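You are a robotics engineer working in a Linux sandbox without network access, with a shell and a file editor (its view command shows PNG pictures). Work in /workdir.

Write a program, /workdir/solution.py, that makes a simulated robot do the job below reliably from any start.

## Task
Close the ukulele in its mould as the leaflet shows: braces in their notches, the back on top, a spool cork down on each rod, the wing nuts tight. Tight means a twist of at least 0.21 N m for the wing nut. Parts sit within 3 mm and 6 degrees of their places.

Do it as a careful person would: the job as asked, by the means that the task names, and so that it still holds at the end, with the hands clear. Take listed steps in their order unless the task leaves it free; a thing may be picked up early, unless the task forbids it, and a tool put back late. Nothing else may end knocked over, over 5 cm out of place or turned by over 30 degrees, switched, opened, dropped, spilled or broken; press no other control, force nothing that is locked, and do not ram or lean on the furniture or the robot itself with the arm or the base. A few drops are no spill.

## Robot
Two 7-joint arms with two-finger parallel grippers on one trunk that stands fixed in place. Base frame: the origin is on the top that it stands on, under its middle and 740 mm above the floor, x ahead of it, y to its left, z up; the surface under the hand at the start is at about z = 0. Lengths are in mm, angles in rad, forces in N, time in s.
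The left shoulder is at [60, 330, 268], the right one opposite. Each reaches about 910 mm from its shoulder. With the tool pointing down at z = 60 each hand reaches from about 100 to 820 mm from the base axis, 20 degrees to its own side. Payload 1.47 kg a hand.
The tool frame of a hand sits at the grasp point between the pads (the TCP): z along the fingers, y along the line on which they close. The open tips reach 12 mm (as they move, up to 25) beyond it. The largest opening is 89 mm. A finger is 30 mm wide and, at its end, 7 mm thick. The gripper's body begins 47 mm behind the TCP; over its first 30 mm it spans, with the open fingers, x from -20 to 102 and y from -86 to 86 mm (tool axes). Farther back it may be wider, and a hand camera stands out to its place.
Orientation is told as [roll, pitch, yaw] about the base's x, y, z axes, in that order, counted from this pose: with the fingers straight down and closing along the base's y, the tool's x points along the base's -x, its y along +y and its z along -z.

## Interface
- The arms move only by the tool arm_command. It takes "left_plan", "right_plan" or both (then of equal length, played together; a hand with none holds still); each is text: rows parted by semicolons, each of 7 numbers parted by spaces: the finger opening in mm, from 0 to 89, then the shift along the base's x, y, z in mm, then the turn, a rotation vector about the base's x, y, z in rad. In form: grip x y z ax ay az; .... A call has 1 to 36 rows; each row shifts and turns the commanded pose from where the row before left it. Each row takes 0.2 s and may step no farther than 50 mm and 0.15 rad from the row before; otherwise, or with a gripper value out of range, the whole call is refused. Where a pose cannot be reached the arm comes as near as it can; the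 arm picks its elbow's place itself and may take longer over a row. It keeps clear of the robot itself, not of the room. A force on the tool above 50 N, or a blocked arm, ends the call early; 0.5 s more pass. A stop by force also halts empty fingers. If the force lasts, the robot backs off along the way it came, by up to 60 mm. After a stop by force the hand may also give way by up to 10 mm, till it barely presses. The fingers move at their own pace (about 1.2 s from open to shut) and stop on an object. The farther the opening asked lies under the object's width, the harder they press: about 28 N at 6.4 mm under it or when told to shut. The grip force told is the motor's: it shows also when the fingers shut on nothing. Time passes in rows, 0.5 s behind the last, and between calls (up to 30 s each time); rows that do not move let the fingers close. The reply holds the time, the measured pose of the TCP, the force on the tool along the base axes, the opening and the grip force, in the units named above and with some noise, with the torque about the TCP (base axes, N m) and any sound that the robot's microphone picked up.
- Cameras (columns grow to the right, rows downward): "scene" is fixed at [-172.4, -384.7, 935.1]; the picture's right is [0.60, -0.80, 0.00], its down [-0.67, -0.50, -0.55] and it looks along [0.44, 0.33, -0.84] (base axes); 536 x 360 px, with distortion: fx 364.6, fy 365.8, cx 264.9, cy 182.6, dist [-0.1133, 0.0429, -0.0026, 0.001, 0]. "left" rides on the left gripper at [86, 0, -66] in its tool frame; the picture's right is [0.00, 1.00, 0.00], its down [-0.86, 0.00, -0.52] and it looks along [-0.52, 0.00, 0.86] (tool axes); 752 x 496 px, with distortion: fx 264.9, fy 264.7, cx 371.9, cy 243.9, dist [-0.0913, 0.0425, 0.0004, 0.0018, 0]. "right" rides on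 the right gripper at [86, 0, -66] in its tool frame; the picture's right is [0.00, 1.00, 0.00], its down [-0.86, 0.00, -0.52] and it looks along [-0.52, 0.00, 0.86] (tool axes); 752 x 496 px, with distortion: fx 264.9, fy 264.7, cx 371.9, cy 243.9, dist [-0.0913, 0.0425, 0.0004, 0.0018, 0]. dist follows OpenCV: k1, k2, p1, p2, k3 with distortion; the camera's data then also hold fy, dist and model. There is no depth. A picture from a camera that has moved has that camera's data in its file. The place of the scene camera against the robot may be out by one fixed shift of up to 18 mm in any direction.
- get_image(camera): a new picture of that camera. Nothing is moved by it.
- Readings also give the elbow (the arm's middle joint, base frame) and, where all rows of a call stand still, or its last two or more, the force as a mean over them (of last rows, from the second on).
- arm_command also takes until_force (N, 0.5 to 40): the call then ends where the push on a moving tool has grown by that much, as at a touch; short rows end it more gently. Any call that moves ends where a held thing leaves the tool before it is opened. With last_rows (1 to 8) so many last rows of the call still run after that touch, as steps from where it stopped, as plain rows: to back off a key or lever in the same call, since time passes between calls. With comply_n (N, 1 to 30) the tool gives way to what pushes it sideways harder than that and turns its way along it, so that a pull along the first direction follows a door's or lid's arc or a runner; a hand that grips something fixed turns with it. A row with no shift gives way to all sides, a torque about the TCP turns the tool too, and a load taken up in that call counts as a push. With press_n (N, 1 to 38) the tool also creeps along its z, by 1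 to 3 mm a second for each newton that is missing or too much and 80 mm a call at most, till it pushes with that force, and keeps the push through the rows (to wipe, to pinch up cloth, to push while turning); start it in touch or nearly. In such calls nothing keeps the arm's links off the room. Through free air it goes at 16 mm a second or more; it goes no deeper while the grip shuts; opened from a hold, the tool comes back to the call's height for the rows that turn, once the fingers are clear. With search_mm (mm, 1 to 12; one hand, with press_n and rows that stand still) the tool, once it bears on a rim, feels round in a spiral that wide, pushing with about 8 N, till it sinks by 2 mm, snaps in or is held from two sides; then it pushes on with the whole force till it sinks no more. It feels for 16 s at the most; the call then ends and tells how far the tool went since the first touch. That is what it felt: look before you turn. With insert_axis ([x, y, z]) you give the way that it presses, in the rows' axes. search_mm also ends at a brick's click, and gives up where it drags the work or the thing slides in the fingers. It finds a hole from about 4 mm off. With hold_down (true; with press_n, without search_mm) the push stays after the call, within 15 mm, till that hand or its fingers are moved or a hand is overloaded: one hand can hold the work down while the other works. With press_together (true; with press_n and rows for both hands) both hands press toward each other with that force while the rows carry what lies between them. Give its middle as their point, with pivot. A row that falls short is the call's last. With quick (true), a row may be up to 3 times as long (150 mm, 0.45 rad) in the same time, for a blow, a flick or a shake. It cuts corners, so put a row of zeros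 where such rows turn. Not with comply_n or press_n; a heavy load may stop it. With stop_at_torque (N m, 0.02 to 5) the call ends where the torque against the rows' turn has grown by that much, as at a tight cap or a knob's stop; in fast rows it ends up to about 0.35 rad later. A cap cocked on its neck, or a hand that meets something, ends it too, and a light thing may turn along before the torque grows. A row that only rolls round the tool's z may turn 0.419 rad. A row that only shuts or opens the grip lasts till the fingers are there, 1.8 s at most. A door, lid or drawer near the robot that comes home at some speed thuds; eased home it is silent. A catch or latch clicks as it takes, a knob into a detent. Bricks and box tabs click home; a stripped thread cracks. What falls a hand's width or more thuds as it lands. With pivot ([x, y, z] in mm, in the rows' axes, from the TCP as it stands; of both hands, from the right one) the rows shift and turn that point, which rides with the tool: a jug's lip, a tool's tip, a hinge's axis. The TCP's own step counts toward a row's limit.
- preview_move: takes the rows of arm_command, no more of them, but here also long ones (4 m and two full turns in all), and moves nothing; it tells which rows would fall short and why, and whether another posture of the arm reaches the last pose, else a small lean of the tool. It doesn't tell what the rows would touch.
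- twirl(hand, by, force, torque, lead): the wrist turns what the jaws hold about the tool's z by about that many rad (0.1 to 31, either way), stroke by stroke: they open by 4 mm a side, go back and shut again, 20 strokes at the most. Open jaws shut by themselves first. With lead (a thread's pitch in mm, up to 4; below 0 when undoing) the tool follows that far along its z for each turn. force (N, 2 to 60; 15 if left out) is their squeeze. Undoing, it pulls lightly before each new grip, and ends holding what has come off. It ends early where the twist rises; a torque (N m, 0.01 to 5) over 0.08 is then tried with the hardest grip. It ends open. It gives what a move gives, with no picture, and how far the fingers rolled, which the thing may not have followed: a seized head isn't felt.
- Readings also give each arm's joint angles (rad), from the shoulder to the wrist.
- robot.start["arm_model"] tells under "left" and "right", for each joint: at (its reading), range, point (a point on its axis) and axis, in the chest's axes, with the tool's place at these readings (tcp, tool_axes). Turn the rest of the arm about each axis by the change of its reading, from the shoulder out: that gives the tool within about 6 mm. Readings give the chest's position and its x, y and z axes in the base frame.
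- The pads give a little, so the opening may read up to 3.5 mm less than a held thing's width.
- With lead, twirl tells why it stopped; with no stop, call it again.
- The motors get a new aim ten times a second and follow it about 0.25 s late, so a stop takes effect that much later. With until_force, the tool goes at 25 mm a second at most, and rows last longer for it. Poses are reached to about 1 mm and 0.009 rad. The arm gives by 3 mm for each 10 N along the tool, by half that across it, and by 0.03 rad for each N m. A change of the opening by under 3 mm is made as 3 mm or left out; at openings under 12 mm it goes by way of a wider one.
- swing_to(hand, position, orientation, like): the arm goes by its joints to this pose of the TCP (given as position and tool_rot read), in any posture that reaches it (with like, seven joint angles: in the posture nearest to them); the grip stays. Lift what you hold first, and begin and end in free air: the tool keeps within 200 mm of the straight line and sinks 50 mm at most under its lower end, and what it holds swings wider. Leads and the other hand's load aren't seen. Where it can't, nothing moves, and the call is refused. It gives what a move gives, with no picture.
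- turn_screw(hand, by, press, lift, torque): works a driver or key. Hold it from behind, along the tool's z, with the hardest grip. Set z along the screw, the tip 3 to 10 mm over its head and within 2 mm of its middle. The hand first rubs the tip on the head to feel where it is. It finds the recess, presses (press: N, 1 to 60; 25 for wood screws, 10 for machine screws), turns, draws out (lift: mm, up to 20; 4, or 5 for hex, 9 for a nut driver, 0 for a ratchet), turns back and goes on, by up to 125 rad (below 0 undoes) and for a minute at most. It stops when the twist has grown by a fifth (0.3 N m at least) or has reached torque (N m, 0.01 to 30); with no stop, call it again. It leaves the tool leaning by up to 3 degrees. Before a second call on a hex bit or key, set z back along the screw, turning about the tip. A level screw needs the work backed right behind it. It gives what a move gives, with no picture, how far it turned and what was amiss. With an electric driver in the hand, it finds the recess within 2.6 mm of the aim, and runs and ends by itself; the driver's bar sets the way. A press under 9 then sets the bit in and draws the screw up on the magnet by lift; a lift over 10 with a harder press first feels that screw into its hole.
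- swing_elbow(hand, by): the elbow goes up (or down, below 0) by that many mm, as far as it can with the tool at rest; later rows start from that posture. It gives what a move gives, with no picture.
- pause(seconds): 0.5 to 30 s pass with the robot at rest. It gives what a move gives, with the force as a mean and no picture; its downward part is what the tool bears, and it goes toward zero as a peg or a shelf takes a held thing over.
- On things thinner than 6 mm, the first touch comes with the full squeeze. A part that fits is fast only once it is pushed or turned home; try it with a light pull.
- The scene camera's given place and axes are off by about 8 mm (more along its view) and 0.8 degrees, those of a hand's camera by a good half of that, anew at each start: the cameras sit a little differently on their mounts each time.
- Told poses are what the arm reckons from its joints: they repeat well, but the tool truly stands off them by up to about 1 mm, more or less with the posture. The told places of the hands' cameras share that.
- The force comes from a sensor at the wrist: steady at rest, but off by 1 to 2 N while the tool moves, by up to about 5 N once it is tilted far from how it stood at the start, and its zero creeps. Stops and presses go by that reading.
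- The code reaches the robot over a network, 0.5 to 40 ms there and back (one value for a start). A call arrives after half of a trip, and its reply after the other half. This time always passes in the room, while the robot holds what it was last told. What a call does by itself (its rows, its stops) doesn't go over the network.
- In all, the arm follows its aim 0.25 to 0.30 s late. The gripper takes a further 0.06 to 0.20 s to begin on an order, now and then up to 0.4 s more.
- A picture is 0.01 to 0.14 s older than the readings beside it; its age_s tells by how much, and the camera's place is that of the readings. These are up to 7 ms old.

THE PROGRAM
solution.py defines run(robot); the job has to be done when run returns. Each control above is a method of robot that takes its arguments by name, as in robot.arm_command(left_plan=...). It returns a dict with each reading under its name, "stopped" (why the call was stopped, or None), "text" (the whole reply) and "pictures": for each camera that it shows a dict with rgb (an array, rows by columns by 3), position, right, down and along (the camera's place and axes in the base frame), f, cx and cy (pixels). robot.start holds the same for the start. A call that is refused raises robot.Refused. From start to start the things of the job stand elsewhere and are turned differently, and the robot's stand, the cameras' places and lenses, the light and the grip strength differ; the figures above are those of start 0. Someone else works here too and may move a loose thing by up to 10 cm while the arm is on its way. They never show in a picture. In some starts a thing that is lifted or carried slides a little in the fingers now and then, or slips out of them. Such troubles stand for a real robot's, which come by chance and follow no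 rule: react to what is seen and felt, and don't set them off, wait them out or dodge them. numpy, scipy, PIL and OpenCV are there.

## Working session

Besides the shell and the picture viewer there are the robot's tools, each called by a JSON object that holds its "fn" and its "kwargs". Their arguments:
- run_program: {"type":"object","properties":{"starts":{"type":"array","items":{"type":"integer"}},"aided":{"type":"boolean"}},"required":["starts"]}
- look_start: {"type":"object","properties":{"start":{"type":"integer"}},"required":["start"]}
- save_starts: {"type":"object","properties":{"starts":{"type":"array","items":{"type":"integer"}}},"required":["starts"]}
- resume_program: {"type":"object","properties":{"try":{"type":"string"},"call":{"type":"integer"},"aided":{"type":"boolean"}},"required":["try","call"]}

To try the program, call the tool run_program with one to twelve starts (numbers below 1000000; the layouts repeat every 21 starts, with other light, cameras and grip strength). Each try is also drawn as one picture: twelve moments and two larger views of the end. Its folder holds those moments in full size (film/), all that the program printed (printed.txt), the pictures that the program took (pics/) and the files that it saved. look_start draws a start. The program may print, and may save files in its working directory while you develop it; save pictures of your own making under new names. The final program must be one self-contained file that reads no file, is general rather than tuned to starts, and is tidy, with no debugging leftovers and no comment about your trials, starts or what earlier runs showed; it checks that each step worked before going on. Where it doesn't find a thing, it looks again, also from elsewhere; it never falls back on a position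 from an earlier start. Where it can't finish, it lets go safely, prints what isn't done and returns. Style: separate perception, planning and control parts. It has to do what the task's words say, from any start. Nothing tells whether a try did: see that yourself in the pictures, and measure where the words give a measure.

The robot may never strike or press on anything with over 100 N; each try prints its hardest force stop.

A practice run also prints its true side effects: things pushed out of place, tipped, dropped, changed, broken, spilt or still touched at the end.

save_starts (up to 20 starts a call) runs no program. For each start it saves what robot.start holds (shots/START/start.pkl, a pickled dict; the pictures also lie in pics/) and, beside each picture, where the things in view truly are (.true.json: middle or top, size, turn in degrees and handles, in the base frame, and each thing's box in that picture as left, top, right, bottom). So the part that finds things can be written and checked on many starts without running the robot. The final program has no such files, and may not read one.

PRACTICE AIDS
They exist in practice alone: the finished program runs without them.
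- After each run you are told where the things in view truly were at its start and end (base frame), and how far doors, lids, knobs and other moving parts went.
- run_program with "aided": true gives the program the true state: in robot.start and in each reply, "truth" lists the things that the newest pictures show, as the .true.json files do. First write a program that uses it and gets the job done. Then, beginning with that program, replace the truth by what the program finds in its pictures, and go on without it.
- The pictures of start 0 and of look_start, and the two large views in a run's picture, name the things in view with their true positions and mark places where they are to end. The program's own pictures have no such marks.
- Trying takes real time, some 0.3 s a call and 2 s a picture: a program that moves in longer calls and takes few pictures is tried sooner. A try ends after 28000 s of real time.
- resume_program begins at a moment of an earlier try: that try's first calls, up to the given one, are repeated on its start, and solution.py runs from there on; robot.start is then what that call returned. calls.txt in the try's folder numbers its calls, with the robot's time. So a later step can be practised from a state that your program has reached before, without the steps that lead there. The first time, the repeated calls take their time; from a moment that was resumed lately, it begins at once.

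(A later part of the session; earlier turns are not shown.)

View /workdir/v/a.png

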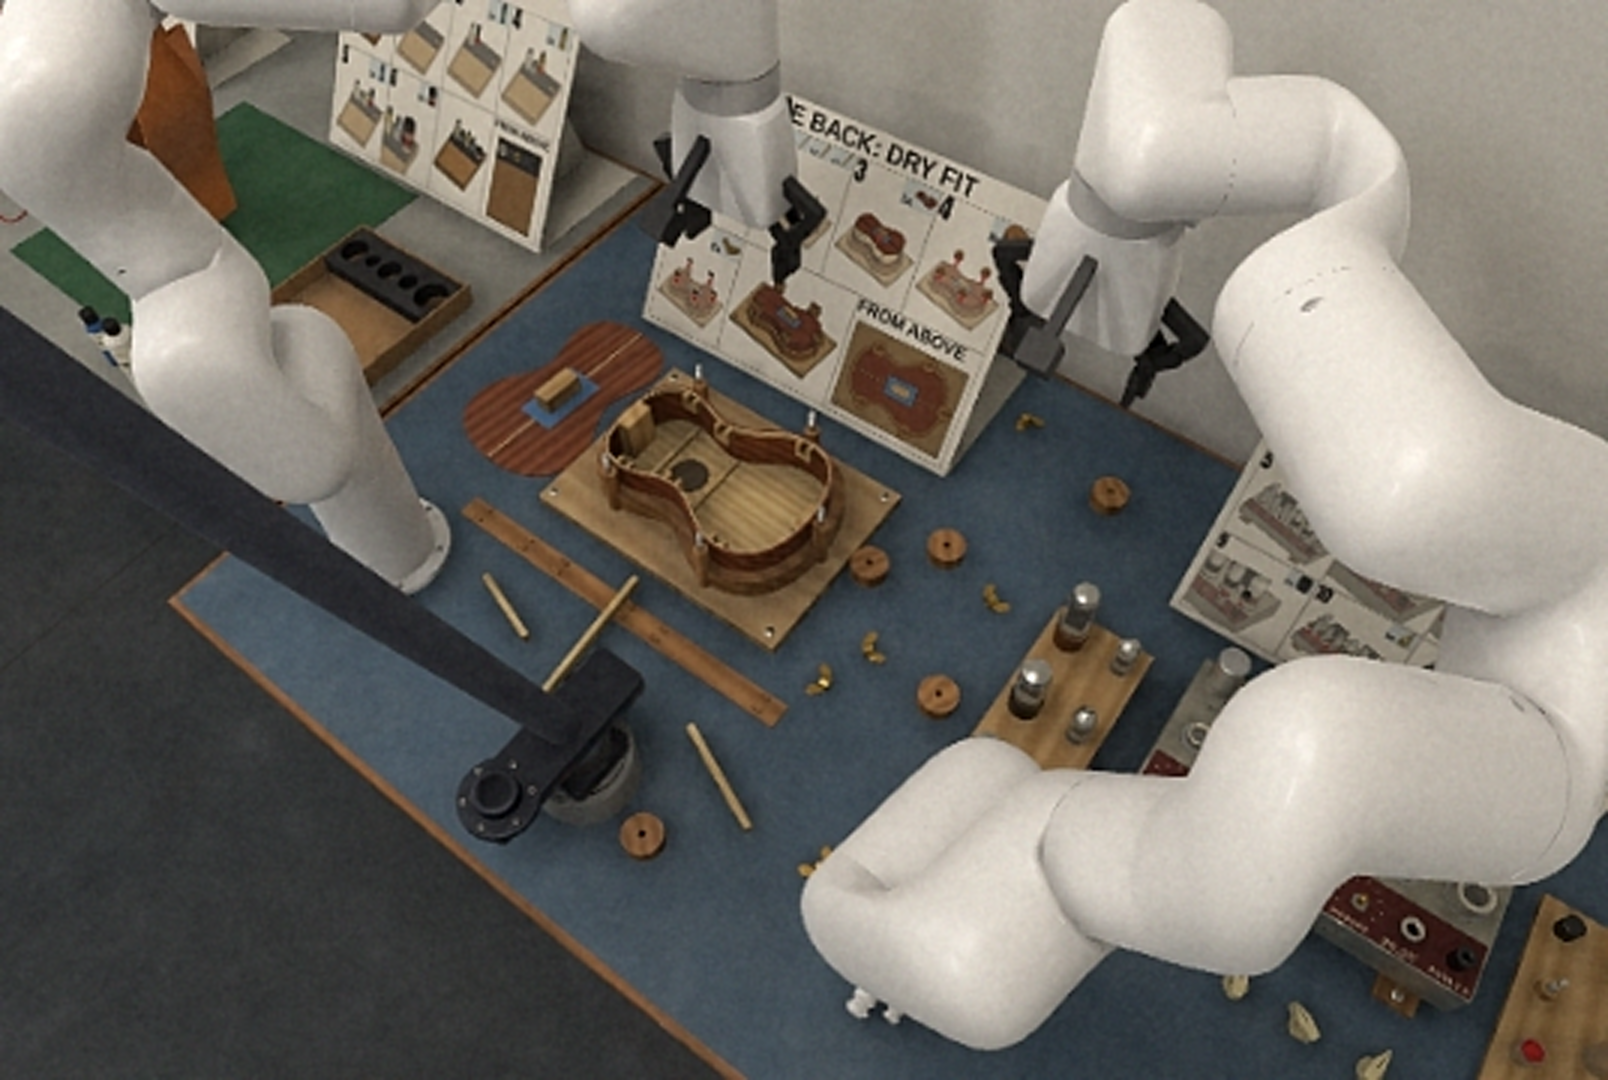

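View /workdir/v/b.png

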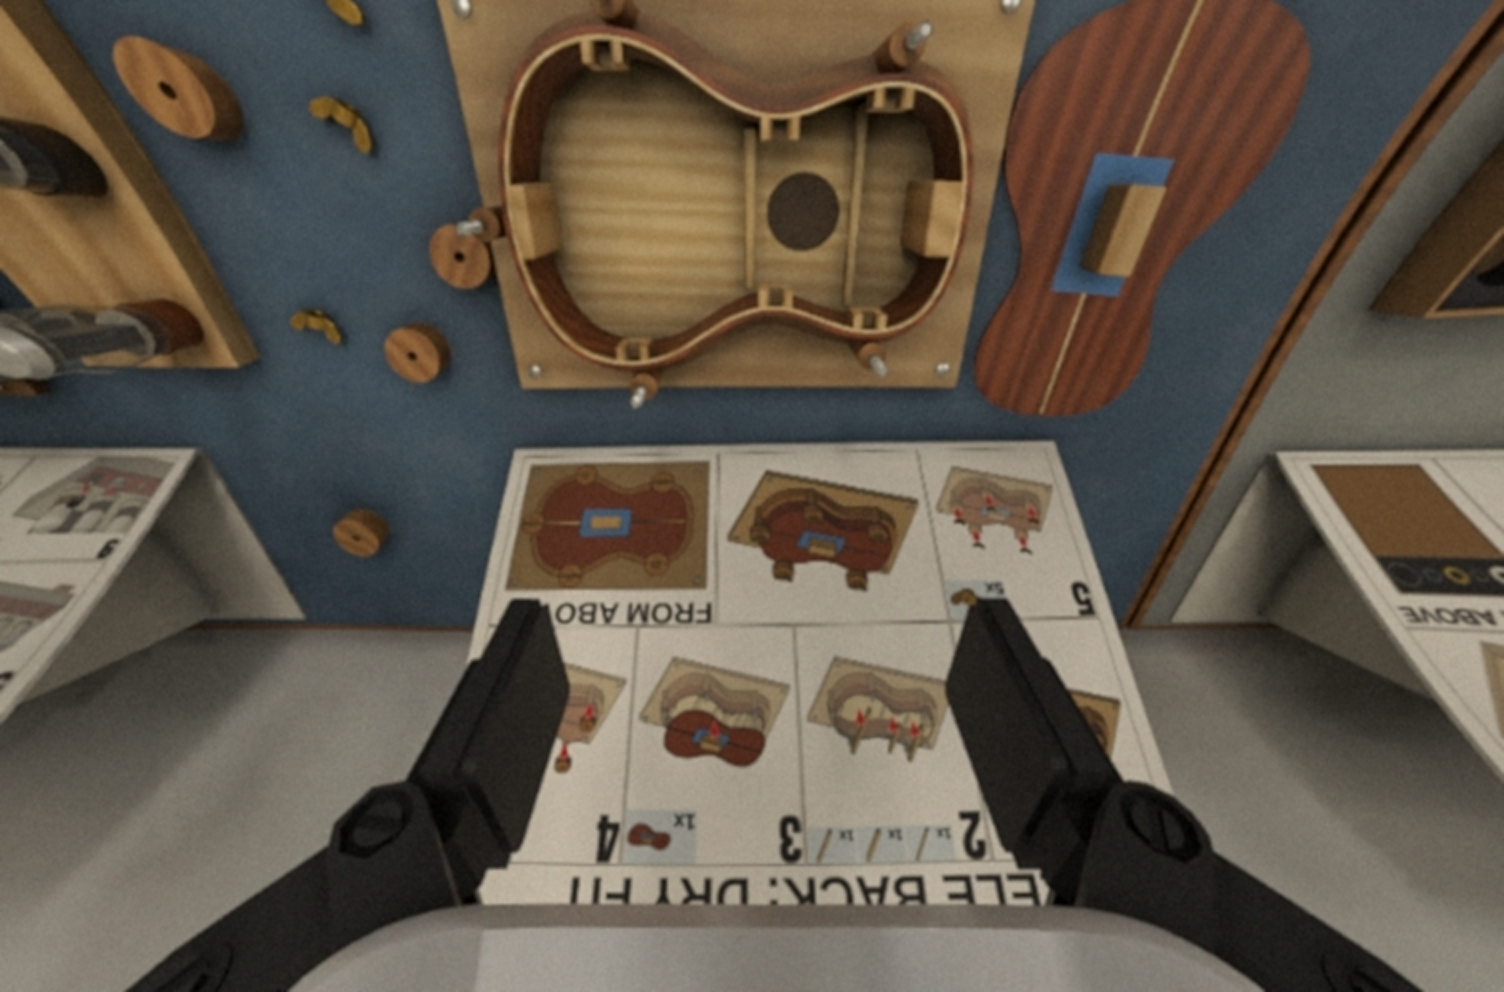

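View /workdir/v/sc0.png

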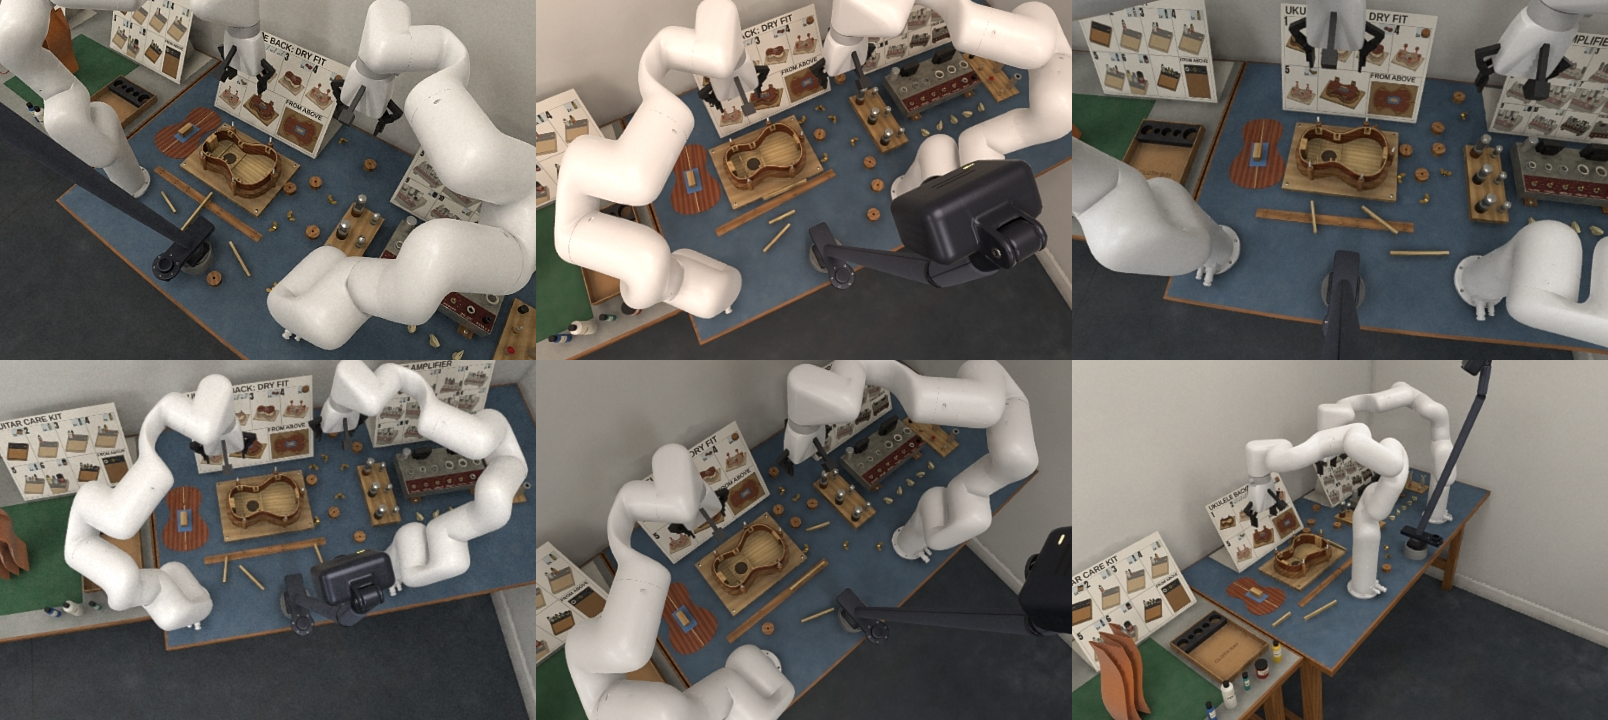

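View /workdir/v/sc6.png

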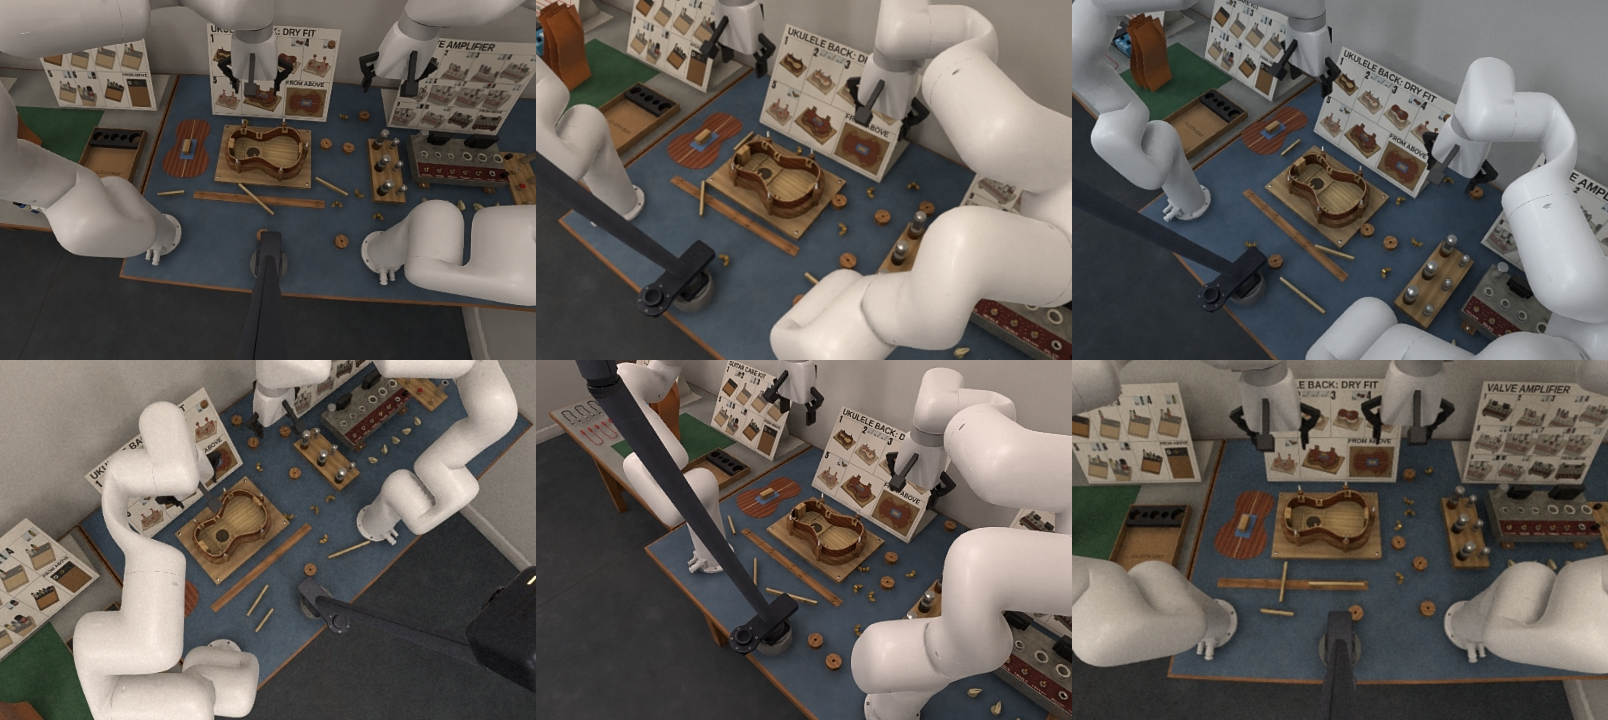

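View /workdir/v/sc12.png

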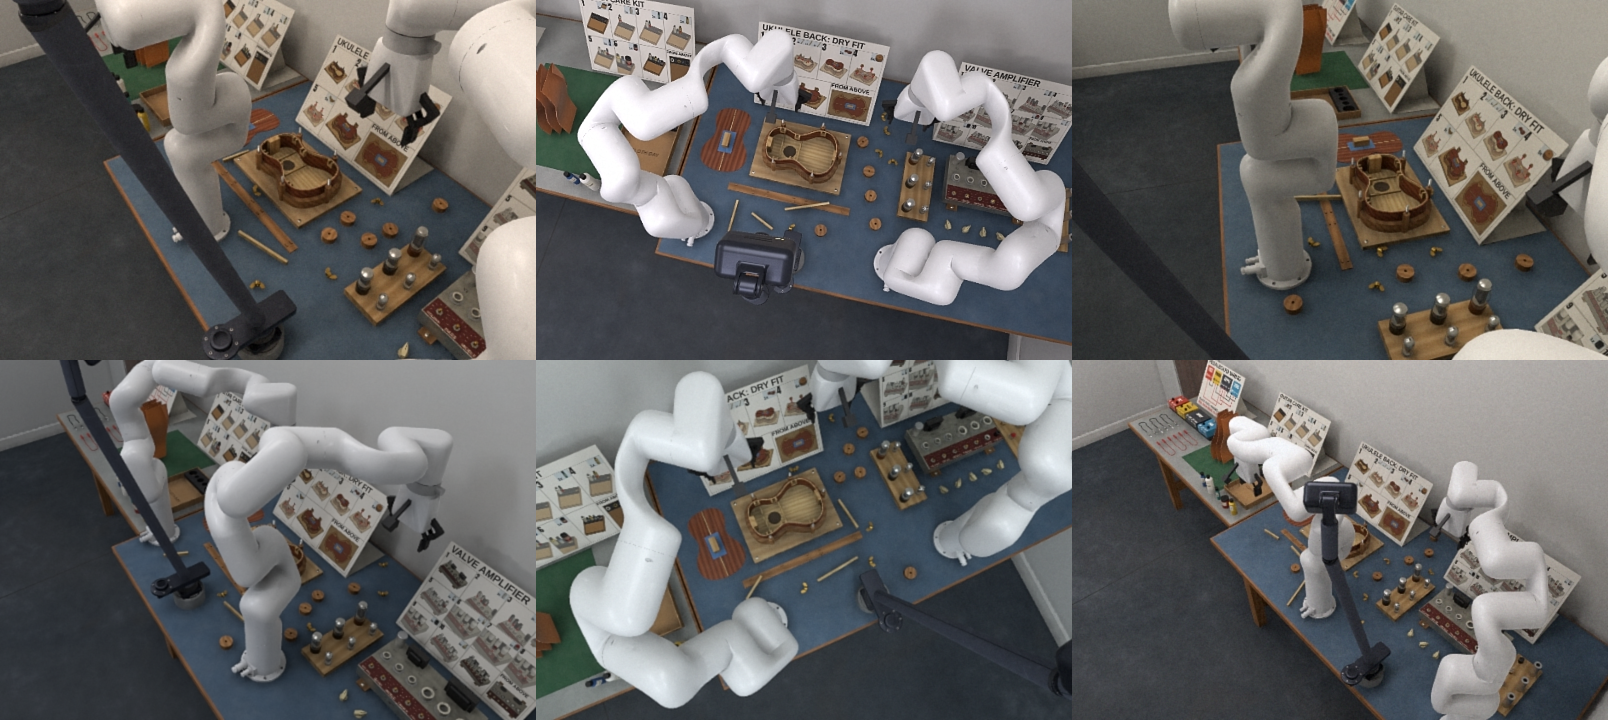

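{"fn": "save_starts", "kwargs": {"starts": [20,21,22,23,42]}}

```text
shots/20: start.pkl, pics/000_scene.true.json, pics/000_right.true.json, pics/000_left.true.json
shots/21: start.pkl, pics/000_scene.true.json, pics/000_right.true.json, pics/000_left.true.json
shots/22: start.pkl, pics/000_scene.true.json, pics/000_right.true.json, pics/000_left.true.json
shots/23: start.pkl, pics/000_scene.true.json, pics/000_right.true.json, pics/000_left.true.json
shots/42: start.pkl, pics/000_scene.true.json, pics/000_right.true.json, pics/000_left.true.json
```

```bash
cd /workdir; cat > dump.py <<'E'
import json,pickle,sys
import numpy as np
for s in list(range(24))+[42]:
    th={}
    for c in ('scene','left','right'):
        for x in json.load(open(f'shots/{s}/pics/000_{c}.true.json'))['things']:
            th[(x['name'],tuple(x['centre']))]=x
    st=pickle.load(open(f'shots/{s}/start.pkl','rb'))
    print('---',s, st['left_position'],st['right_position'],st['arm_model']['left']['point'][0])
    g={}
    for x in th.values():
        if any(k in x['name'] for k in('valve','knob')) and 'block' not in x['name']: continue
        g.setdefault(x['name'],[]).append('(%d,%d,%d|%d%s)'%(*x['centre'],x['yaw'],'' if x['tilt'] in (0,) or (x['name']=='wing nut' and x['tilt']==90) else ' t%d'%x['tilt']))
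    print('; '.join(k.replace('ukulele ','').replace('clamp ','')+' '+''.join(v) for k,v in g.items()))
E
python3 dump.py
```

```text
--- 0 [379.0, 97.7, 297.8] [413.7, -208.1, 312.8] [60.0, 330.0, 0.0]
middle brace (67,-102,7|156); short brace (80,180,7|-18); long brace (105,88,9|94 t2); back (325,328,13|176); spool (330,-85,9|-157)(-17,-84,9|-76)(551,-240,9|87)(248,-218,9|-149)(393,-136,9|-100); wing nut (256,-139,7|50)(199,-119,7|-173)(54,-220,7|164)(590,-121,7|-38)(373,-206,7|66); leaflet (566,127,133|-89)
--- 1 [385.1, 69.7, 340.4] [343.4, -187.9, 334.9] [60.0, 330.0, 0.0]
middle brace (110,109,7|23); short brace (163,69,7|1); long brace (240,24,9|179 t13); back (405,278,13|171); spool (49,-186,9|135)(206,-261,9|-95)(541,-328,9|-19)(127,-244,9|-2)(365,-160,9|11); wing nut (298,-254,7|-57)(443,-133,7|117)(403,-229,7|-162)(285,-138,7|132)(458,-208,7|-123)
--- 2 [386.7, 64.9, 331.5] [374.8, -270.3, 324.2] [60.0, 330.0, 0.0]
middle brace (188,-74,11|-33); short brace (176,96,11|105); long brace (114,-179,7|-174); back (360,287,13|-173); spool (334,-184,9|-26)(409,-138,9|44)(427,-234,9|164)(643,-312,9|168)(504,-235,9|106); wing nut (571,-325,7|-25)(485,-38,7|118)(264,-194,7|142)(322,-127,7|-23)(354,-254,7|71)
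--- 3 [362.8, 147.8, 370.5] [425.5, -181.8, 295.9] [60.0, 330.0, 0.0]
middle brace (109,124,7|125); short brace (151,206,9|-104 t3); long brace (115,-115,9|99 t2); back (360,320,13|176); spool (529,-336,9|-87)(288,-193,9|-7)(424,-142,9|-178)(187,-260,9|-52)(605,-262,9|-107); wing nut (476,-161,7|-110)(271,-128,7|158)(347,-229,7|-103)(507,-210,7|-166)(459,-271,7|-69)
--- 4 [419.3, 196.0, 303.8] [378.8, -99.3, 346.7] [60.0, 330.0, 0.0]
middle brace (78,85,7|161); short brace (311,-119,7|-20); long brace (198,25,11|0); back (352,425,13|-179); spool (371,-67,9|26)(145,233,9|105)(584,-138,9|-149)(449,-51,9|-160)(390,-161,9|101); wing nut (195,-149,7|-42)(275,-33,7|123)(118,-237,7|-60)(447,-136,7|99)(506,-112,7|153); leaflet (617,140,133|-90)
--- 5 [376.9, 518.5, 303.2] [462.1, 24.6, 287.2] [60.0, 330.0, 0.0]
middle brace (309,162,7|85); short brace (201,652,7|-5); long brace (118,531,7|165); back (378,608,13|180); spool (515,82,9|98)(45,177,9|-151)(485,155,9|-93)(398,30,9|35)(582,-44,9|144); wing nut (433,112,7|52)(488,255,7|36); valve block (333,-65,10|-90)
--- 6 [386.1, 64.1, 282.2] [390.6, -248.6, 312.0] [60.0, 330.0, 0.0]
middle brace (260,-182,7|154); short brace (194,328,7|11); long brace (196,55,11|-38); back (375,310,13|-179); spool (83,22,9|89)(83,-206,9|-112)(408,-244,9|-60)(417,-166,9|73)(556,-313,9|-19); wing nut (548,-236,7|80)(169,-326,7|-98)(491,122,7|-154)(242,-270,7|45)(199,-198,7|-86)
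--- 7 [372.1, 119.8, 345.4] [418.0, -199.2, 307.6] [60.0, 330.0, 0.0]
middle brace (200,161,11|-48); short brace (426,213,7|-88); long brace (176,-257,7|-6); back (373,316,13|-179); spool (118,-219,9|-148)(515,-331,9|22)(402,-134,9|101)(424,-250,9|13)(267,-245,9|118); wing nut (481,-184,7|25)(102,-6,7|-109)(490,60,7|-164)(338,-185,7|-145)(567,-269,7|-61)
--- 8 [379.5, 96.6, 384.8] [429.0, -268.6, 299.8] [60.0, 330.0, 0.0]
middle brace (225,-109,9|23 t5); short brace (413,250,7|-90); long brace (81,-126,7|4); back (442,358,13|177); spool (178,-309,9|-106)(99,-9,9|-156)(348,-207,9|-178)(337,-134,9|-72)(658,-307,9|28); wing nut (273,-248,7|2)(88,83,7|125)(644,-216,7|-59)(400,-262,7|98)(484,-145,7|-10)
--- 9 [382.2, 85.5, 363.0] [422.1, -190.7, 308.0] [60.0, 330.0, 0.0]
middle brace (126,130,7|16); short brace (66,154,7|12); long brace (53,-199,7|160); back (355,332,13|179); spool (88,-58,9|133)(508,-331,9|119)(366,-246,9|1)(658,-232,9|156)(549,-217,9|-175); wing nut (221,-275,7|-109)(226,-211,7|-177)(267,-128,7|42)(132,-162,7|97)(467,-172,7|-19)
--- 10 [374.4, 271.7, 375.1] [379.1, -100.5, 309.6] [60.0, 330.0, 0.0]
middle brace (103,186,7|138); short brace (182,395,7|-26); long brace (121,53,7|-154); back (375,421,13|175); spool (54,-159,9|-42)(65,-88,9|59)(341,-115,9|157)(427,-69,9|-43)(679,-132,9|132); wing nut (276,-108,7|43)(271,-62,7|1)(167,-147,7|46)(420,-146,7|167)(339,-33,7|130)
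--- 11 [371.3, 124.2, 319.2] [371.9, -122.8, 332.6] [60.0, 330.0, 0.0]
middle brace (175,153,11|88); short brace (92,164,7|-6); long brace (170,11,11|0); back (365,287,13|170); spool (103,-226,9|-43)(229,-220,9|8)(92,-39,9|-10)(546,-224,9|9)(294,-166,9|67); wing nut (570,-297,7|130)(442,-212,7|59)(399,-210,7|-89)(189,-161,7|-171)(354,-172,7|161); leaflet (618,30,133|-91)
--- 12 [67.8, 730.6, 302.2] [316.3, 53.0, 383.6] [60.0, 330.0, 0.0]
middle brace (105,534,7|-179); short brace (263,508,7|-96); long brace (139,190,7|17); back (364,621,13|-179); spool (368,135,9|-25)(428,45,9|112)(292,122,9|58)(603,25,9|121)(362,53,9|-150); wing nut (224,38,7|87)(70,110,7|-37)(233,356,7|77)(476,134,7|-58); fretboard oil bottle (94,795,44|-105); wax pot (94,867,27|-95); nut grease bottle (94,935,36|-85)
--- 13 [376.8, 106.6, 313.3] [390.7, -248.1, 331.9] [60.0, 330.0, 0.0]
middle brace (98,210,7|90); short brace (104,113,7|155); long brace (184,-19,10|-159 t8); back (362,304,13|-179); spool (451,-159,9|-168)(115,-79,9|-113)(174,-250,9|-114)(265,-218,9|-137)(349,-198,9|137); wing nut (427,-222,7|-134)(569,-216,7|2)(517,-234,7|29)(404,-274,7|-90)
--- 14 [68.4, 730.5, 294.1] [462.3, 23.6, 317.0] [60.0, 330.0, 0.0]
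middle brace (85,635,7|133); short brace (231,684,4|-153 t90); long brace (170,538,10|75 t3); back (378,758,13|180); spool (103,443,9|-121)(64,220,9|106)(450,208,9|-112)(316,241,9|-156)(590,199,9|-158); wing nut (288,318,7|45)(245,224,7|-30)(409,286,7|21)(484,490,7|-101)(138,384,7|125)
--- 15 [389.0, 45.8, 305.9] [439.9, -419.5, 354.3] [60.0, 330.0, 0.0]
middle brace (88,-140,7|-172); short brace (51,200,7|63); back (328,258,13|-180); spool (177,-303,9|-16)(338,-234,9|119)(5,-219,9|120)(272,-252,9|-14)(456,-276,9|-25); wing nut (94,-50,7|175)(218,-181,7|52)(523,-345,7|144)(621,-253,7|156)(244,-314,7|85); leaflet (567,-10,133|-90)
--- 16 [393.6, 243.8, 368.1] [461.4, -35.4, 340.5] [60.0, 330.0, 0.0]
middle brace (278,-49,7|99); short brace (176,326,9|-145 t6); long brace (124,60,7|-173); back (363,393,13|-178); spool (18,-146,9|-163)(404,-77,9|-13)(393,-149,9|-158)(487,-151,9|-172)(526,-224,9|142); wing nut (111,181,7|142)(102,-50,7|-10)(496,52,7|82)(208,-96,7|133)(627,-151,7|-17); leaflet (617,140,133|-90)
--- 17 [67.9, 730.4, 333.7] [388.7, 50.0, 361.4] [60.0, 330.0, 0.0]
middle brace (159,585,7|-5); short brace (142,759,7|-170); long brace (32,432,7|-68); back (370,783,13|174); spool (99,531,9|-55)(320,280,9|-29)(667,270,9|-19)(480,252,9|69)(575,224,9|-149); wing nut (266,348,7|48)(215,238,7|-135)(504,152,7|66)(412,313,7|-107)
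--- 18 [355.1, 165.5, 335.9] [369.4, -130.5, 347.5] [60.0, 330.0, 0.0]
middle brace (132,164,7|31); short brace (173,-84,10|-89 t4); long brace (237,60,7|-4); back (369,335,13|172); spool (213,-217,9|-48)(78,-90,9|-27)(352,-188,9|48)(109,-193,9|-40)(517,-241,9|-71); wing nut (480,-83,7|102)(106,83,7|26)(565,-310,7|-126)(267,-151,7|-76)(485,-157,7|-140)
--- 19 [391.1, 247.1, 310.4] [386.5, -64.9, 358.8] [60.0, 330.0, 0.0]
middle brace (170,110,4|-3 t90); short brace (467,397,7|-11); long brace (114,122,7|169); back (324,426,13|84); spool (327,-52,9|-162)(103,-181,9|84)(398,-68,9|112)(97,-55,9|133)(595,-117,9|89); wing nut (154,-108,7|-99)(437,-143,7|118)(469,-82,7|113)(347,-114,7|77)(529,-145,7|-142); leaflet (615,147,133|-90)
--- 20 [378.3, 99.5, 351.2] [415.3, -272.3, 342.4] [60.0, 330.0, 0.0]
middle brace (213,-94,10|39 t6); short brace (129,245,7|26); long brace (105,30,7|32); back (362,292,13|-172); spool (234,-220,9|177)(593,-270,9|12)(459,-161,9|41)(541,-351,9|-30)(528,-224,9|171); wing nut (120,-112,7|98)(368,-248,7|-70)(38,-99,7|-32)(484,1,7|79)
--- 21 [364.7, 142.5, 325.5] [413.9, -207.4, 296.5] [60.0, 330.0, 0.0]
middle brace (67,-102,7|156); short brace (80,180,7|-18); long brace (105,88,9|94 t2); back (325,328,13|176); spool (330,-85,9|-157)(-17,-84,9|-76)(551,-240,9|87)(248,-218,9|-149)(393,-136,9|-100); wing nut (256,-139,7|50)(199,-119,7|-173)(54,-220,7|164)(590,-121,7|-38)(373,-206,7|66)
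--- 22 [375.3, 112.7, 305.2] [436.3, -266.3, 312.6] [60.0, 330.0, 0.0]
middle brace (110,109,7|23); short brace (163,69,7|1); long brace (240,24,9|179 t13); back (405,278,13|171); spool (49,-186,9|135)(206,-261,9|-95)(541,-328,9|-19)(365,-160,9|11); wing nut (298,-254,7|-57)(443,-133,7|117)(403,-229,7|-162)(285,-138,7|132)(458,-208,7|-123)
--- 23 [383.7, 77.9, 289.0] [338.4, -196.9, 379.5] [60.0, 330.0, 0.0]
middle brace (188,-74,11|-33); short brace (176,96,11|105); long brace (114,-179,7|-174); back (360,287,13|-173); spool (334,-184,9|-26)(409,-138,9|44)(427,-234,9|164)(643,-312,9|168)(504,-235,9|106); wing nut (571,-325,7|-25)(485,-38,7|118)(264,-194,7|142)(322,-127,7|-23)(354,-254,7|71); leaflet (617,40,133|-90); brace rest (176,43,4|-89)
--- 42 [377.4, 103.6, 388.8] [415.2, -204.4, 299.1] [60.0, 330.0, 0.0]
middle brace (67,-102,7|156); short brace (80,180,7|-18); long brace (105,88,9|94 t2); back (325,328,13|176); spool (330,-85,9|-157)(-17,-84,9|-76)(551,-240,9|87)(248,-218,9|-149)(393,-136,9|-100); wing nut (256,-139,7|50)(199,-119,7|-173)(54,-220,7|164)(590,-121,7|-38)(373,-206,7|66)
```

```bash
mkdir -p /workdir/dev && cd /workdir && cat > dev/lib0.py <<'E'
import numpy as np, pickle, json, math
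from scipy.spatial.transform import Rotation as Rot
R0=np.diag([-1.,1,-1])
def rpy(r,p,y): return Rot.from_euler('xyz',[r,p,y]).as_matrix()@R0
def Rz(a): return Rot.from_rotvec([0,0,a]).as_matrix()
def Ry(a): return Rot.from_rotvec([0,a,0]).as_matrix()
def Rx(a): return Rot.from_rotvec([a,0,0]).as_matrix()
class Bot:
    def __init__(s,robot):
        s.r=robot; s.last=robot.start; s.shots=[]
        s.grip={h:robot.start[h+'_opening'] for h in('left','right')}
        s.cmd={h:s.pose(h) for h in('left','right')}
    def pose(s,h): return np.array(s.last[h+'_position'],float), rpy(*s.last[h+'_tool_rot'])
    def rows(s,h,p,R,grip,step,rstep):
        p0,Ra=s.cmd[h]
        d=np.array(p,float)-p0; w=Rot.from_matrix(R@Ra.T).as_rotvec()
        n=max(1,int(math.ceil(max(np.linalg.norm(d)/step,np.linalg.norm(w)/rstep))))
        return [[grip,*(d/n),*(w/n)]]*n
    def go(s,h,p=None,R=None,grip=None,step=45,rstep=.14,show=False,**kw):
        if p is None:p=s.cmd[h][0]
        if R is None:R=s.cmd[h][1]
        if grip is None: grip=s.grip[h]
        s.grip[h]=grip
        rows=s.rows(h,p,R,grip,step,rstep)
        for i in range(0,len(rows),36):
            txt='; '.join(' '.join('%.5f'%v for v in r) for r in rows[i:i+36])
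            s.last=s.r.arm_command(**{h+'_plan':txt},**kw)
            if s.last['stopped']: break
        s.cmd[h]=(np.array(p,float),R)
        pm,Rm=s.pose(h)
        e=np.linalg.norm(pm-p); ea=Rot.from_matrix(Rm@R.T).magnitude()
        if s.last['stopped'] or e>3 or show:
            print('go',h,np.round(p,1),'->',pm,'err %.1f %.3f'%(e,ea),'F',s.last[h+'_contact_force'],'open',s.last[h+'_opening'],s.last[h+'_finger_force'],s.last['stopped'])
        if s.last['stopped'] or e>3: s.cmd[h]=(pm,Rm)
        return s.last
    def pic(s,h,tag=''):
        r=s.r.get_image(camera=h)
        d=dict(r['pictures'][h]); d['tag']=tag; d['cam']=h
        d['read']={k:v for k,v in r.items() if k not in('pictures','text')}
        d['last']={k:v for k,v in s.last.items() if k not in('pictures','text','truth')}
        s.shots.append(d); return d
    def save(s,name='shots.pkl'): pickle.dump(s.shots,open(name,'wb'))
E
cat > dev/e1.py <<'E'
def run(robot):
    b=Bot(robot)
    print(robot.start.keys())
    for t in robot.start['truth'] if isinstance(robot.start['truth'],list) else [robot.start['truth']]: print(t)
    r=b.go('left',[300,90,250],rpy(0,0,0),show=True)
    print(r.keys()); print(r['text']); print(r['pictures'].keys())
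    r=robot.get_image(camera='left'); print(r.keys()); print(r['text'][:600])
    b.go('left',[330,130,220],rpy(0,-0.7,0),show=True); b.pic('left','leaflet')
    b.go('left',[400,130,200],rpy(0,-0.6,0),show=True); b.pic('left','leaflet')
    b.go('left',[400,40,200],rpy(0,-0.6,0),show=True); b.pic('left','leaflet')
    b.go('left',[330,90,130],rpy(0,0,0),show=True); b.pic('left','mould')
    b.go('left',[330,90,130],rpy(0,0.5,0),show=True); b.pic('left','mould')
    b.go('left',[270,150,110],rpy(0,0,0),show=True); b.pic('left','mould')
    b.go('left',[300,250,200],rpy(0,0,0),show=True)
    b.go('right',[280,-139,200],rpy(0,0,0))
    b.go('right',[290,-139,40],rpy(0,0,0),show=True); b.pic('right','nut')
    b.go('right',[256,-139,30],rpy(0,0,0),show=True); b.pic('right','nut')
    b.go('right',[256,-139,30],rpy(0,0,0.87),show=True); b.pic('right','nut')
    b.go('right',[256,-139,40],rpy(0,0,-0.7),show=True); b.pic('right','nut')
    b.go('right',[256,-139,150],rpy(0,0,0),show=True)
    for g in (60,40,20,0):
        b.go('right',grip=g,show=True); b.pic('right','fing')
    b.pic('scene')
    b.save()
E
cat dev/lib0.py dev/e1.py > solution.py
```

```text
(no output)
```

{"fn": "run_program", "kwargs": {"starts": [0], "aided": true}}

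```text
start 0: the program ran to its end; ended at 27 s after 34 calls; force stops 0; side effects: none; picture: runs/003_start0/film.png
truly, at the start (base frame, mm): middle brace middle [67.0, -102.0, 7.0], turned 156.0 degrees; short brace middle [80.0, 180.0, 7.0], turned -18.0 degrees; long brace middle [105.0, 88.0, 9.0], turned 94.0 degrees; ukulele back middle [325.0, 328.0, 13.0], turned 176.0 degrees; clamp spool middle [330.0, -85.0, 9.0], turned -157.0 degrees; clamp spool middle [-17.0, -84.0, 9.0], turned -76.0 degrees; clamp spool middle [551.0, -240.0, 9.0], turned 87.0 degrees; clamp spool middle [248.0, -218.0, 9.0], turned -149.0 degrees; clamp spool middle [393.0, -136.0, 9.0], turned -100.0 degrees; wing nut middle [256.0, -139.0, 7.0], turned 50.0 degrees; wing nut middle [199.0, -119.0, 7.0], turned -173.0 degrees; wing nut middle [54.0, -220.0, 7.0], turned 164.0 degrees; wing nut middle [590.0, -121.0, 7.0], turned -38.0 degrees; wing nut middle [373.0, -206.0, 7.0], turned 66.0 degrees; rectifier valve middle [368.0, -289.0, 57.0], turned -90.0 degrees; ukulele leaflet middle [566.0, 127.0, 133.0], turned -89.0 degrees
truly, at the end (base frame, mm): middle brace middle [67.0, -102.0, 7.0], turned 156.0 degrees; short brace middle [80.0, 180.0, 7.0], turned -18.0 degrees; long brace middle [105.0, 88.0, 9.0], turned 94.0 degrees; ukulele back middle [325.0, 328.0, 13.0], turned 176.0 degrees; clamp spool middle [330.0, -85.0, 9.0], turned -157.0 degrees; clamp spool middle [-17.0, -84.0, 9.0], turned -76.0 degrees; clamp spool middle [551.0, -240.0, 9.0], turned 87.0 degrees; clamp spool middle [248.0, -218.0, 9.0], turned -149.0 degrees; clamp spool middle [393.0, -136.0, 9.0], turned -100.0 degrees; wing nut middle [256.0, -139.0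, 7.0], turned 50.0 degrees; wing nut middle [199.0, -119.0, 7.0], turned -173.0 degrees; wing nut middle [54.0, -220.0, 7.0], turned 164.0 degrees; wing nut middle [373.0, -206.0, 7.0], turned 66.0 degrees; power valve middle [283.0, -289.0, 49.0], turned -90.0 degrees; power valve middle [198.0, -289.0, 49.0], turned -90.0 degrees; rectifier valve middle [368.0, -289.0, 57.0], turned -90.0 degrees
chest axes', 'truth', 'pictures'])
time: 1.2
left_position: [300.4, 89.8, 250.1]
left_tool_rot: [0.001, -0.002, 0.0]
left_contact_force: [0.1, 0.2, 0.0]
left_ft_torque: [-0.04, 0.03, 0.01]
left_opening: 88.8
left_finger_force: 0.0
left_joint angles: [0.71, -0.459, 0.066, 2.416, 0.03, 1.185, -2.382]
left_elbow: [-4.9, 381.8, 554.0]
right_position: [413.7, -208.0, 312.7]
right_tool_rot: [0.0, -0.002, 0.0]
right_contact_force: [0.0, -0.2, -0.1]
right_ft_torque: [0.04, 0.0, 0.0]
right_opening: 88.8
right_finger_force: 0.0
right_joint angles: [1.391, -0.583, -0.813, 2.135, -0.415, 1.443, -2.419]
right_elbow: [73.9, -466.1, 533.1]
left joints allow a turn about the tool's z of: [1.92, -6.283]
chest position: [0.0, 0.1, 268.0]
chest axes: [[1.0, 0.0, 0.0], [0.0, 1.0, 0.0], [0.0, 0.0, 1.0]]
dict_keys([])
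dict_keys(['stopped', 'text', 'taken', 'truth', 'pictures'])
taken
go left [330 130 220] -> [330.1 129.9 220.5] err 0.5 0.006 F [0.3, 0.0, 0.3] open 88.8 0.2 None
go left [400 130 200] -> [400.3 129.4 199.9] err 0.7 0.007 F [0.2, -0.2, 0.2] open 88.8 0.1 None
go left [400  40 200] -> [400.3  39.7 200.5] err 0.7 0.007 F [0.4, 0.0, 0.1] open 88.8 0.0 None
go left [330  90 130] -> [330.5  89.9 129.6] err 0.6 0.000 F [0.2, 0.0, 0.1] open 88.8 0.0 None
go left [330  90 130] -> [330.3  89.6 130.1] err 0.5 0.006 F [0.0, -0.2, -0.1] open 88.8 0.0 None
go left [270 150 110] -> [269.6 150.2 109.7] err 0.5 0.005 F [-0.1, 0.1, 0.0] open 88.8 0.1 None
go left [300 250 200] -> [300.5 250.1 200. ] err 0.5 0.006 F [0.0, 0.0, 0.1] open 88.8 0.1 None
go right [ 290 -139   40] -> [ 289.9 -139.5   40. ] err 0.5 0.004 F [0.6, 0.3, 0.1] open 88.8 0.0 None
go right [ 256 -139   30] -> [ 256.1 -139.3   29.7] err 0.4 0.004 F [-0.2, 0.1, 0.3] open 88.8 0.0 None
go right [ 256 -139   30] -> [ 256.2 -139.4   29.3] err 0.8 0.002 F [0.0, -0.1, -0.1] open 88.8 0.1 None
go right [ 256 -139   40] -> [ 256.  -139.2   39.3] err 0.7 0.003 F [0.3, 0.1, -0.2] open 88.8 0.0 None
go right [ 256 -139  150] -> [ 255.7 -139.6  149.5] err 0.8 0.006 F [0.3, 0.3, -0.1] open 88.8 0.1 None
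go right [ 256. -139.  150.] -> [ 255.9 -139.5  149.6] err 0.6 0.005 F [0.0, 0.0, -0.4] open 60.0 0.1 None
go right [ 256. -139.  150.] -> [ 255.9 -139.5  149.5] err 0.7 0.005 F [0.0, 0.0, -0.2] open 40.0 0.2 None
go right [ 256. -139.  150.] -> [ 255.9 -139.5  149.5] err 0.7 0.005 F [0.0, 0.0, -0.1] open 19.9 0.0 None
go right [ 256. -139.  150.] -> [ 255.9 -139.5  149.4] err 0.8 0.005 F [0.0, -0.3, -0.3] open 0.0 22.6 None
```

```bash
cd /workdir; ls runs runs/003_start0 runs/003_start0/pics runs/003_start0/film; head -c 5000 runs/003_start0/printed.txt; cat runs/003_start0/calls.txt | head -8 | cut -c1-200
```

```text
runs:
003_start0

runs/003_start0:
calls.txt
film
film.png
pics
printed.txt
shots.pkl
solution.py

runs/003_start0/film:
00_0s.png
01_7s.png
02_7s.png
03_12s.png
04_12s.png
05_20s.png
06_20s.png
07_26s.png
08_26s.png
09_27s.png
10_27s.png
11_27s.png

runs/003_start0/pics:
000_left.json
000_left.png
000_right.json
000_right.png
000_scene.json
000_scene.png
002_left.json
002_left.png
004_left.json
004_left.png
006_left.json
006_left.png
008_left.json
008_left.png
011_left.json
011_left.png
013_left.json
013_left.png
015_left.json
015_left.png
020_right.json
020_right.png
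022_right.json
022_right.png
024_right.json
024_right.png
027_right.json
027_right.png
030_right.json
030_right.png
032_right.json
032_right.png
035_right.json
035_right.png
037_right.json
037_right.png
038_scene.json
038_scene.png
dict_keys(['stopped', 'text', 'time', 'left_position', 'left_tool_rot', 'left_contact_force', 'left_ft_torque', 'left_opening', 'left_finger_force', 'left_joint angles', 'left_elbow', 'right_position', 'right_tool_rot', 'right_contact_force', 'right_ft_torque', 'right_opening', 'right_finger_force', 'right_joint angles', 'right_elbow', 'chest position', 'chest axes', 'truth', 'pictures', 'arm_model'])
{'name': 'middle brace', 'centre': [67.0, -102.0, 7.0], 'size': [7.0, 113.0, 13.0], 'yaw': 156.0, 'tilt': 0, 'foot_top_z': [0.0, 13.0]}
{'name': 'short brace', 'centre': [80.0, 180.0, 7.0], 'size': [7.0, 87.0, 13.0], 'yaw': -18.0, 'tilt': 0, 'foot_top_z': [0.0, 13.0]}
{'name': 'long brace', 'centre': [105.0, 88.0, 9.0], 'size': [7.0, 149.0, 13.0], 'yaw': 94.0, 'tilt': 2, 'foot_top_z': [0.0, 19.0]}
{'name': 'ukulele back', 'centre': [325.0, 328.0, 13.0], 'size': [242.0, 162.0, 27.0], 'yaw': 176.0, 'tilt': 0, 'foot_top_z': [0.0, 27.0]}
{'name': 'clamp spool', 'centre': [330.0, -85.0, 9.0], 'size': [36.0, 38.0, 18.0], 'yaw': -157.0, 'tilt': 0, 'foot_top_z': [0.0, 18.0]}
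{'name': 'clamp spool', 'centre': [-17.0, -84.0, 9.0], 'size': [36.0, 38.0, 18.0], 'yaw': -76.0, 'tilt': 0, 'foot_top_z': [0.0, 18.0]}
{'name': 'clamp spool', 'centre': [551.0, -240.0, 9.0], 'size': [36.0, 38.0, 18.0], 'yaw': 87.0, 'tilt': 0, 'foot_top_z': [0.0, 18.0]}
{'name': 'clamp spool', 'centre': [248.0, -218.0, 9.0], 'size': [36.0, 38.0, 18.0], 'yaw': -149.0, 'tilt': 0, 'foot_top_z': [0.0, 18.0]}
{'name': 'clamp spool', 'centre': [393.0, -136.0, 9.0], 'size': [36.0, 38.0, 18.0], 'yaw': -100.0, 'tilt': 0, 'foot_top_z': [0.0, 18.0]}
{'name': 'wing nut', 'centre': [256.0, -139.0, 7.0], 'size': [33.0, 14.0, 17.0], 'yaw': 50.0, 'tilt': 90, 'foot_top_z': [0.0, 14.0]}
{'name': 'wing nut', 'centre': [199.0, -119.0, 7.0], 'size': [33.0, 14.0, 17.0], 'yaw': -173.0, 'tilt': 90, 'foot_top_z': [0.0, 14.0]}
{'name': 'wing nut', 'centre': [54.0, -220.0, 7.0], 'size': [33.0, 14.0, 17.0], 'yaw': 164.0, 'tilt': 90, 'foot_top_z': [0.0, 14.0]}
{'name': 'wing nut', 'centre': [590.0, -121.0, 7.0], 'size': [33.0, 14.0, 17.0], 'yaw': -38.0, 'tilt': 90, 'foot_top_z': [0.0, 14.0]}
{'name': 'wing nut', 'centre': [373.0, -206.0, 7.0], 'size': [33.0, 14.0, 17.0], 'yaw': 66.0, 'tilt': 90, 'foot_top_z': [0.0, 14.0]}
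{'name': 'rectifier valve', 'centre': [368.0, -289.0, 57.0], 'size': [37.0, 37.0, 101.0], 'yaw': -90.0, 'tilt': 0, 'foot_top_z': [6.0, 107.0]}
{'name': 'ukulele leaflet', 'centre': [566.0, 127.0, 133.0], 'size': [420.0, 193.0, 265.0], 'yaw': -89.0, 'tilt': 0, 'foot_top_z': [0.0, 265.0]}
go left [300  90 250] -> [300.4  89.8 250.1] err 0.5 0.002 F [0.1, 0.2, 0.0] open 88.8 0.0 None
dict_keys(['stopped', 'text', 'time', 'left_position', 'left_tool_rot', 'left_contact_force', 'left_ft_torque', 'left_opening', 'left_finger_force', 'left_joint angles', 'left_elbow', 'right_position', 'right_tool_rot', 'right_contact_force', 'right_ft_torque', 'right_opening', 'right_finger_force', 'right_joint angles', 'right_elbow', "left joints allow a turn about the tool's z of", 'chest position', 'chest axes', 'truth', 'pictures'])
time: 1.2
left_position: [300.4, 89.8, 250.1]
left_tool_rot: [0.001, -0.002, 0.0]
left_contact_force: [0.1, 0.2, 0.0]
left_ft_torque: [-0.04, 0.03, 0.01]
left_opening: 88.8
left_finger_force: 0.0
left_joint angles: [0.71, -0.459, 0.066, 2.416, 0.03, 1.185, -2.382]
left_elbow: [-4.9, 381.8, 554.0]
right_position: [413.7, -208.0, 312.7]
right_tool_rot: [0.0, -0.002, 0.0]
right_contact_force: [0.0, -0.2, -0.1]
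right_ft_torque: [0.04, 0.0, 0.0]
right_opening: 88.8
right_finger_force: 0.0
right_joint angles: [1.391, -0.583, -0.813, 2.135, -0.415, 1.443, -2.419]
right_elbow: [73.9, -466.1, 533.1]
left joints allow a turn about the tool's z of: [1.92, -6.283]
chest position: [0.0, 0.1, 268.0]
chest axes: [[1.0, 0.0, 0.0], [0.0, 1.0, 0.0], [0.0, 0.0, 1.0]]
dict_keys([])
dict_keys(['stopped', 'text', 'taken', 'truth', 'pictures'])
taken
go left [330 130 220] -> [330.1 129.9 220.5] err 0.5 0.006 F [0.3, 0.0, 0.3] open 88.8 0.2 None
go left [400 130 200] -> [400.3 129.4 199.9] err 0.7 0.007 F [0.2, -0.2, 0.2] open 88.8 0.1 None
go left [400  40 200] -> [400.3  39.7 200.5] err 0.7 0.007 F [0.4, 0.0, 0.1] open 88.8 0.0 None
go left [330  90 130] -> [330.5  89.9 129.6] err 0.6 0.000 F [0.2, 0.0, 0.1] open 88.8 0.0 None
go left [330  90 130] -> [330.3  89.6 130.1] err 0.5 0.006 F [0.0, -0.2, -0.1] open 88.8 0.0 None
go left [270 150 110] -> [269.6 150.2 109.7] err 0.5 0.005 F [-0.1, 0.1, 0.0] open 88.8 0.1 None
go left [300 250 200] -> [300.5 250.1 200. ] err 0.5 0.006 F [0.0, 0.0, 0.1] open 88.8 0.1 None
go right [ 290 -139   40] -> [ 289.9 -139.5   40. ] err 0.5 0.004 F [0.6, 0.3, 0.1] open 88.8 0.0 None
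go right [ 256 -139   30] -> [ 256.1 -139.3   29.7] err 0.4 0.004 F [-0.2, 0.1, 0.3] open 88.8 0.0 None
go right [ 256 -139   30] -> [ 256.2 -139.4   29.3] err 0.8 0.002 F [0.0, -0.1, -0.1] open 88.8 0.1 None
go right [ 256 -139   40] -> [ 256.  -139.2   39.3] e1 1.2 s arm_command
2 1.2 s get_image
3 2.8 s arm_command
4 2.9 s get_image
5 3.9 s arm_command
6 3.9 s get_image
7 4.9 s arm_command
8 4.9 s get_image
```

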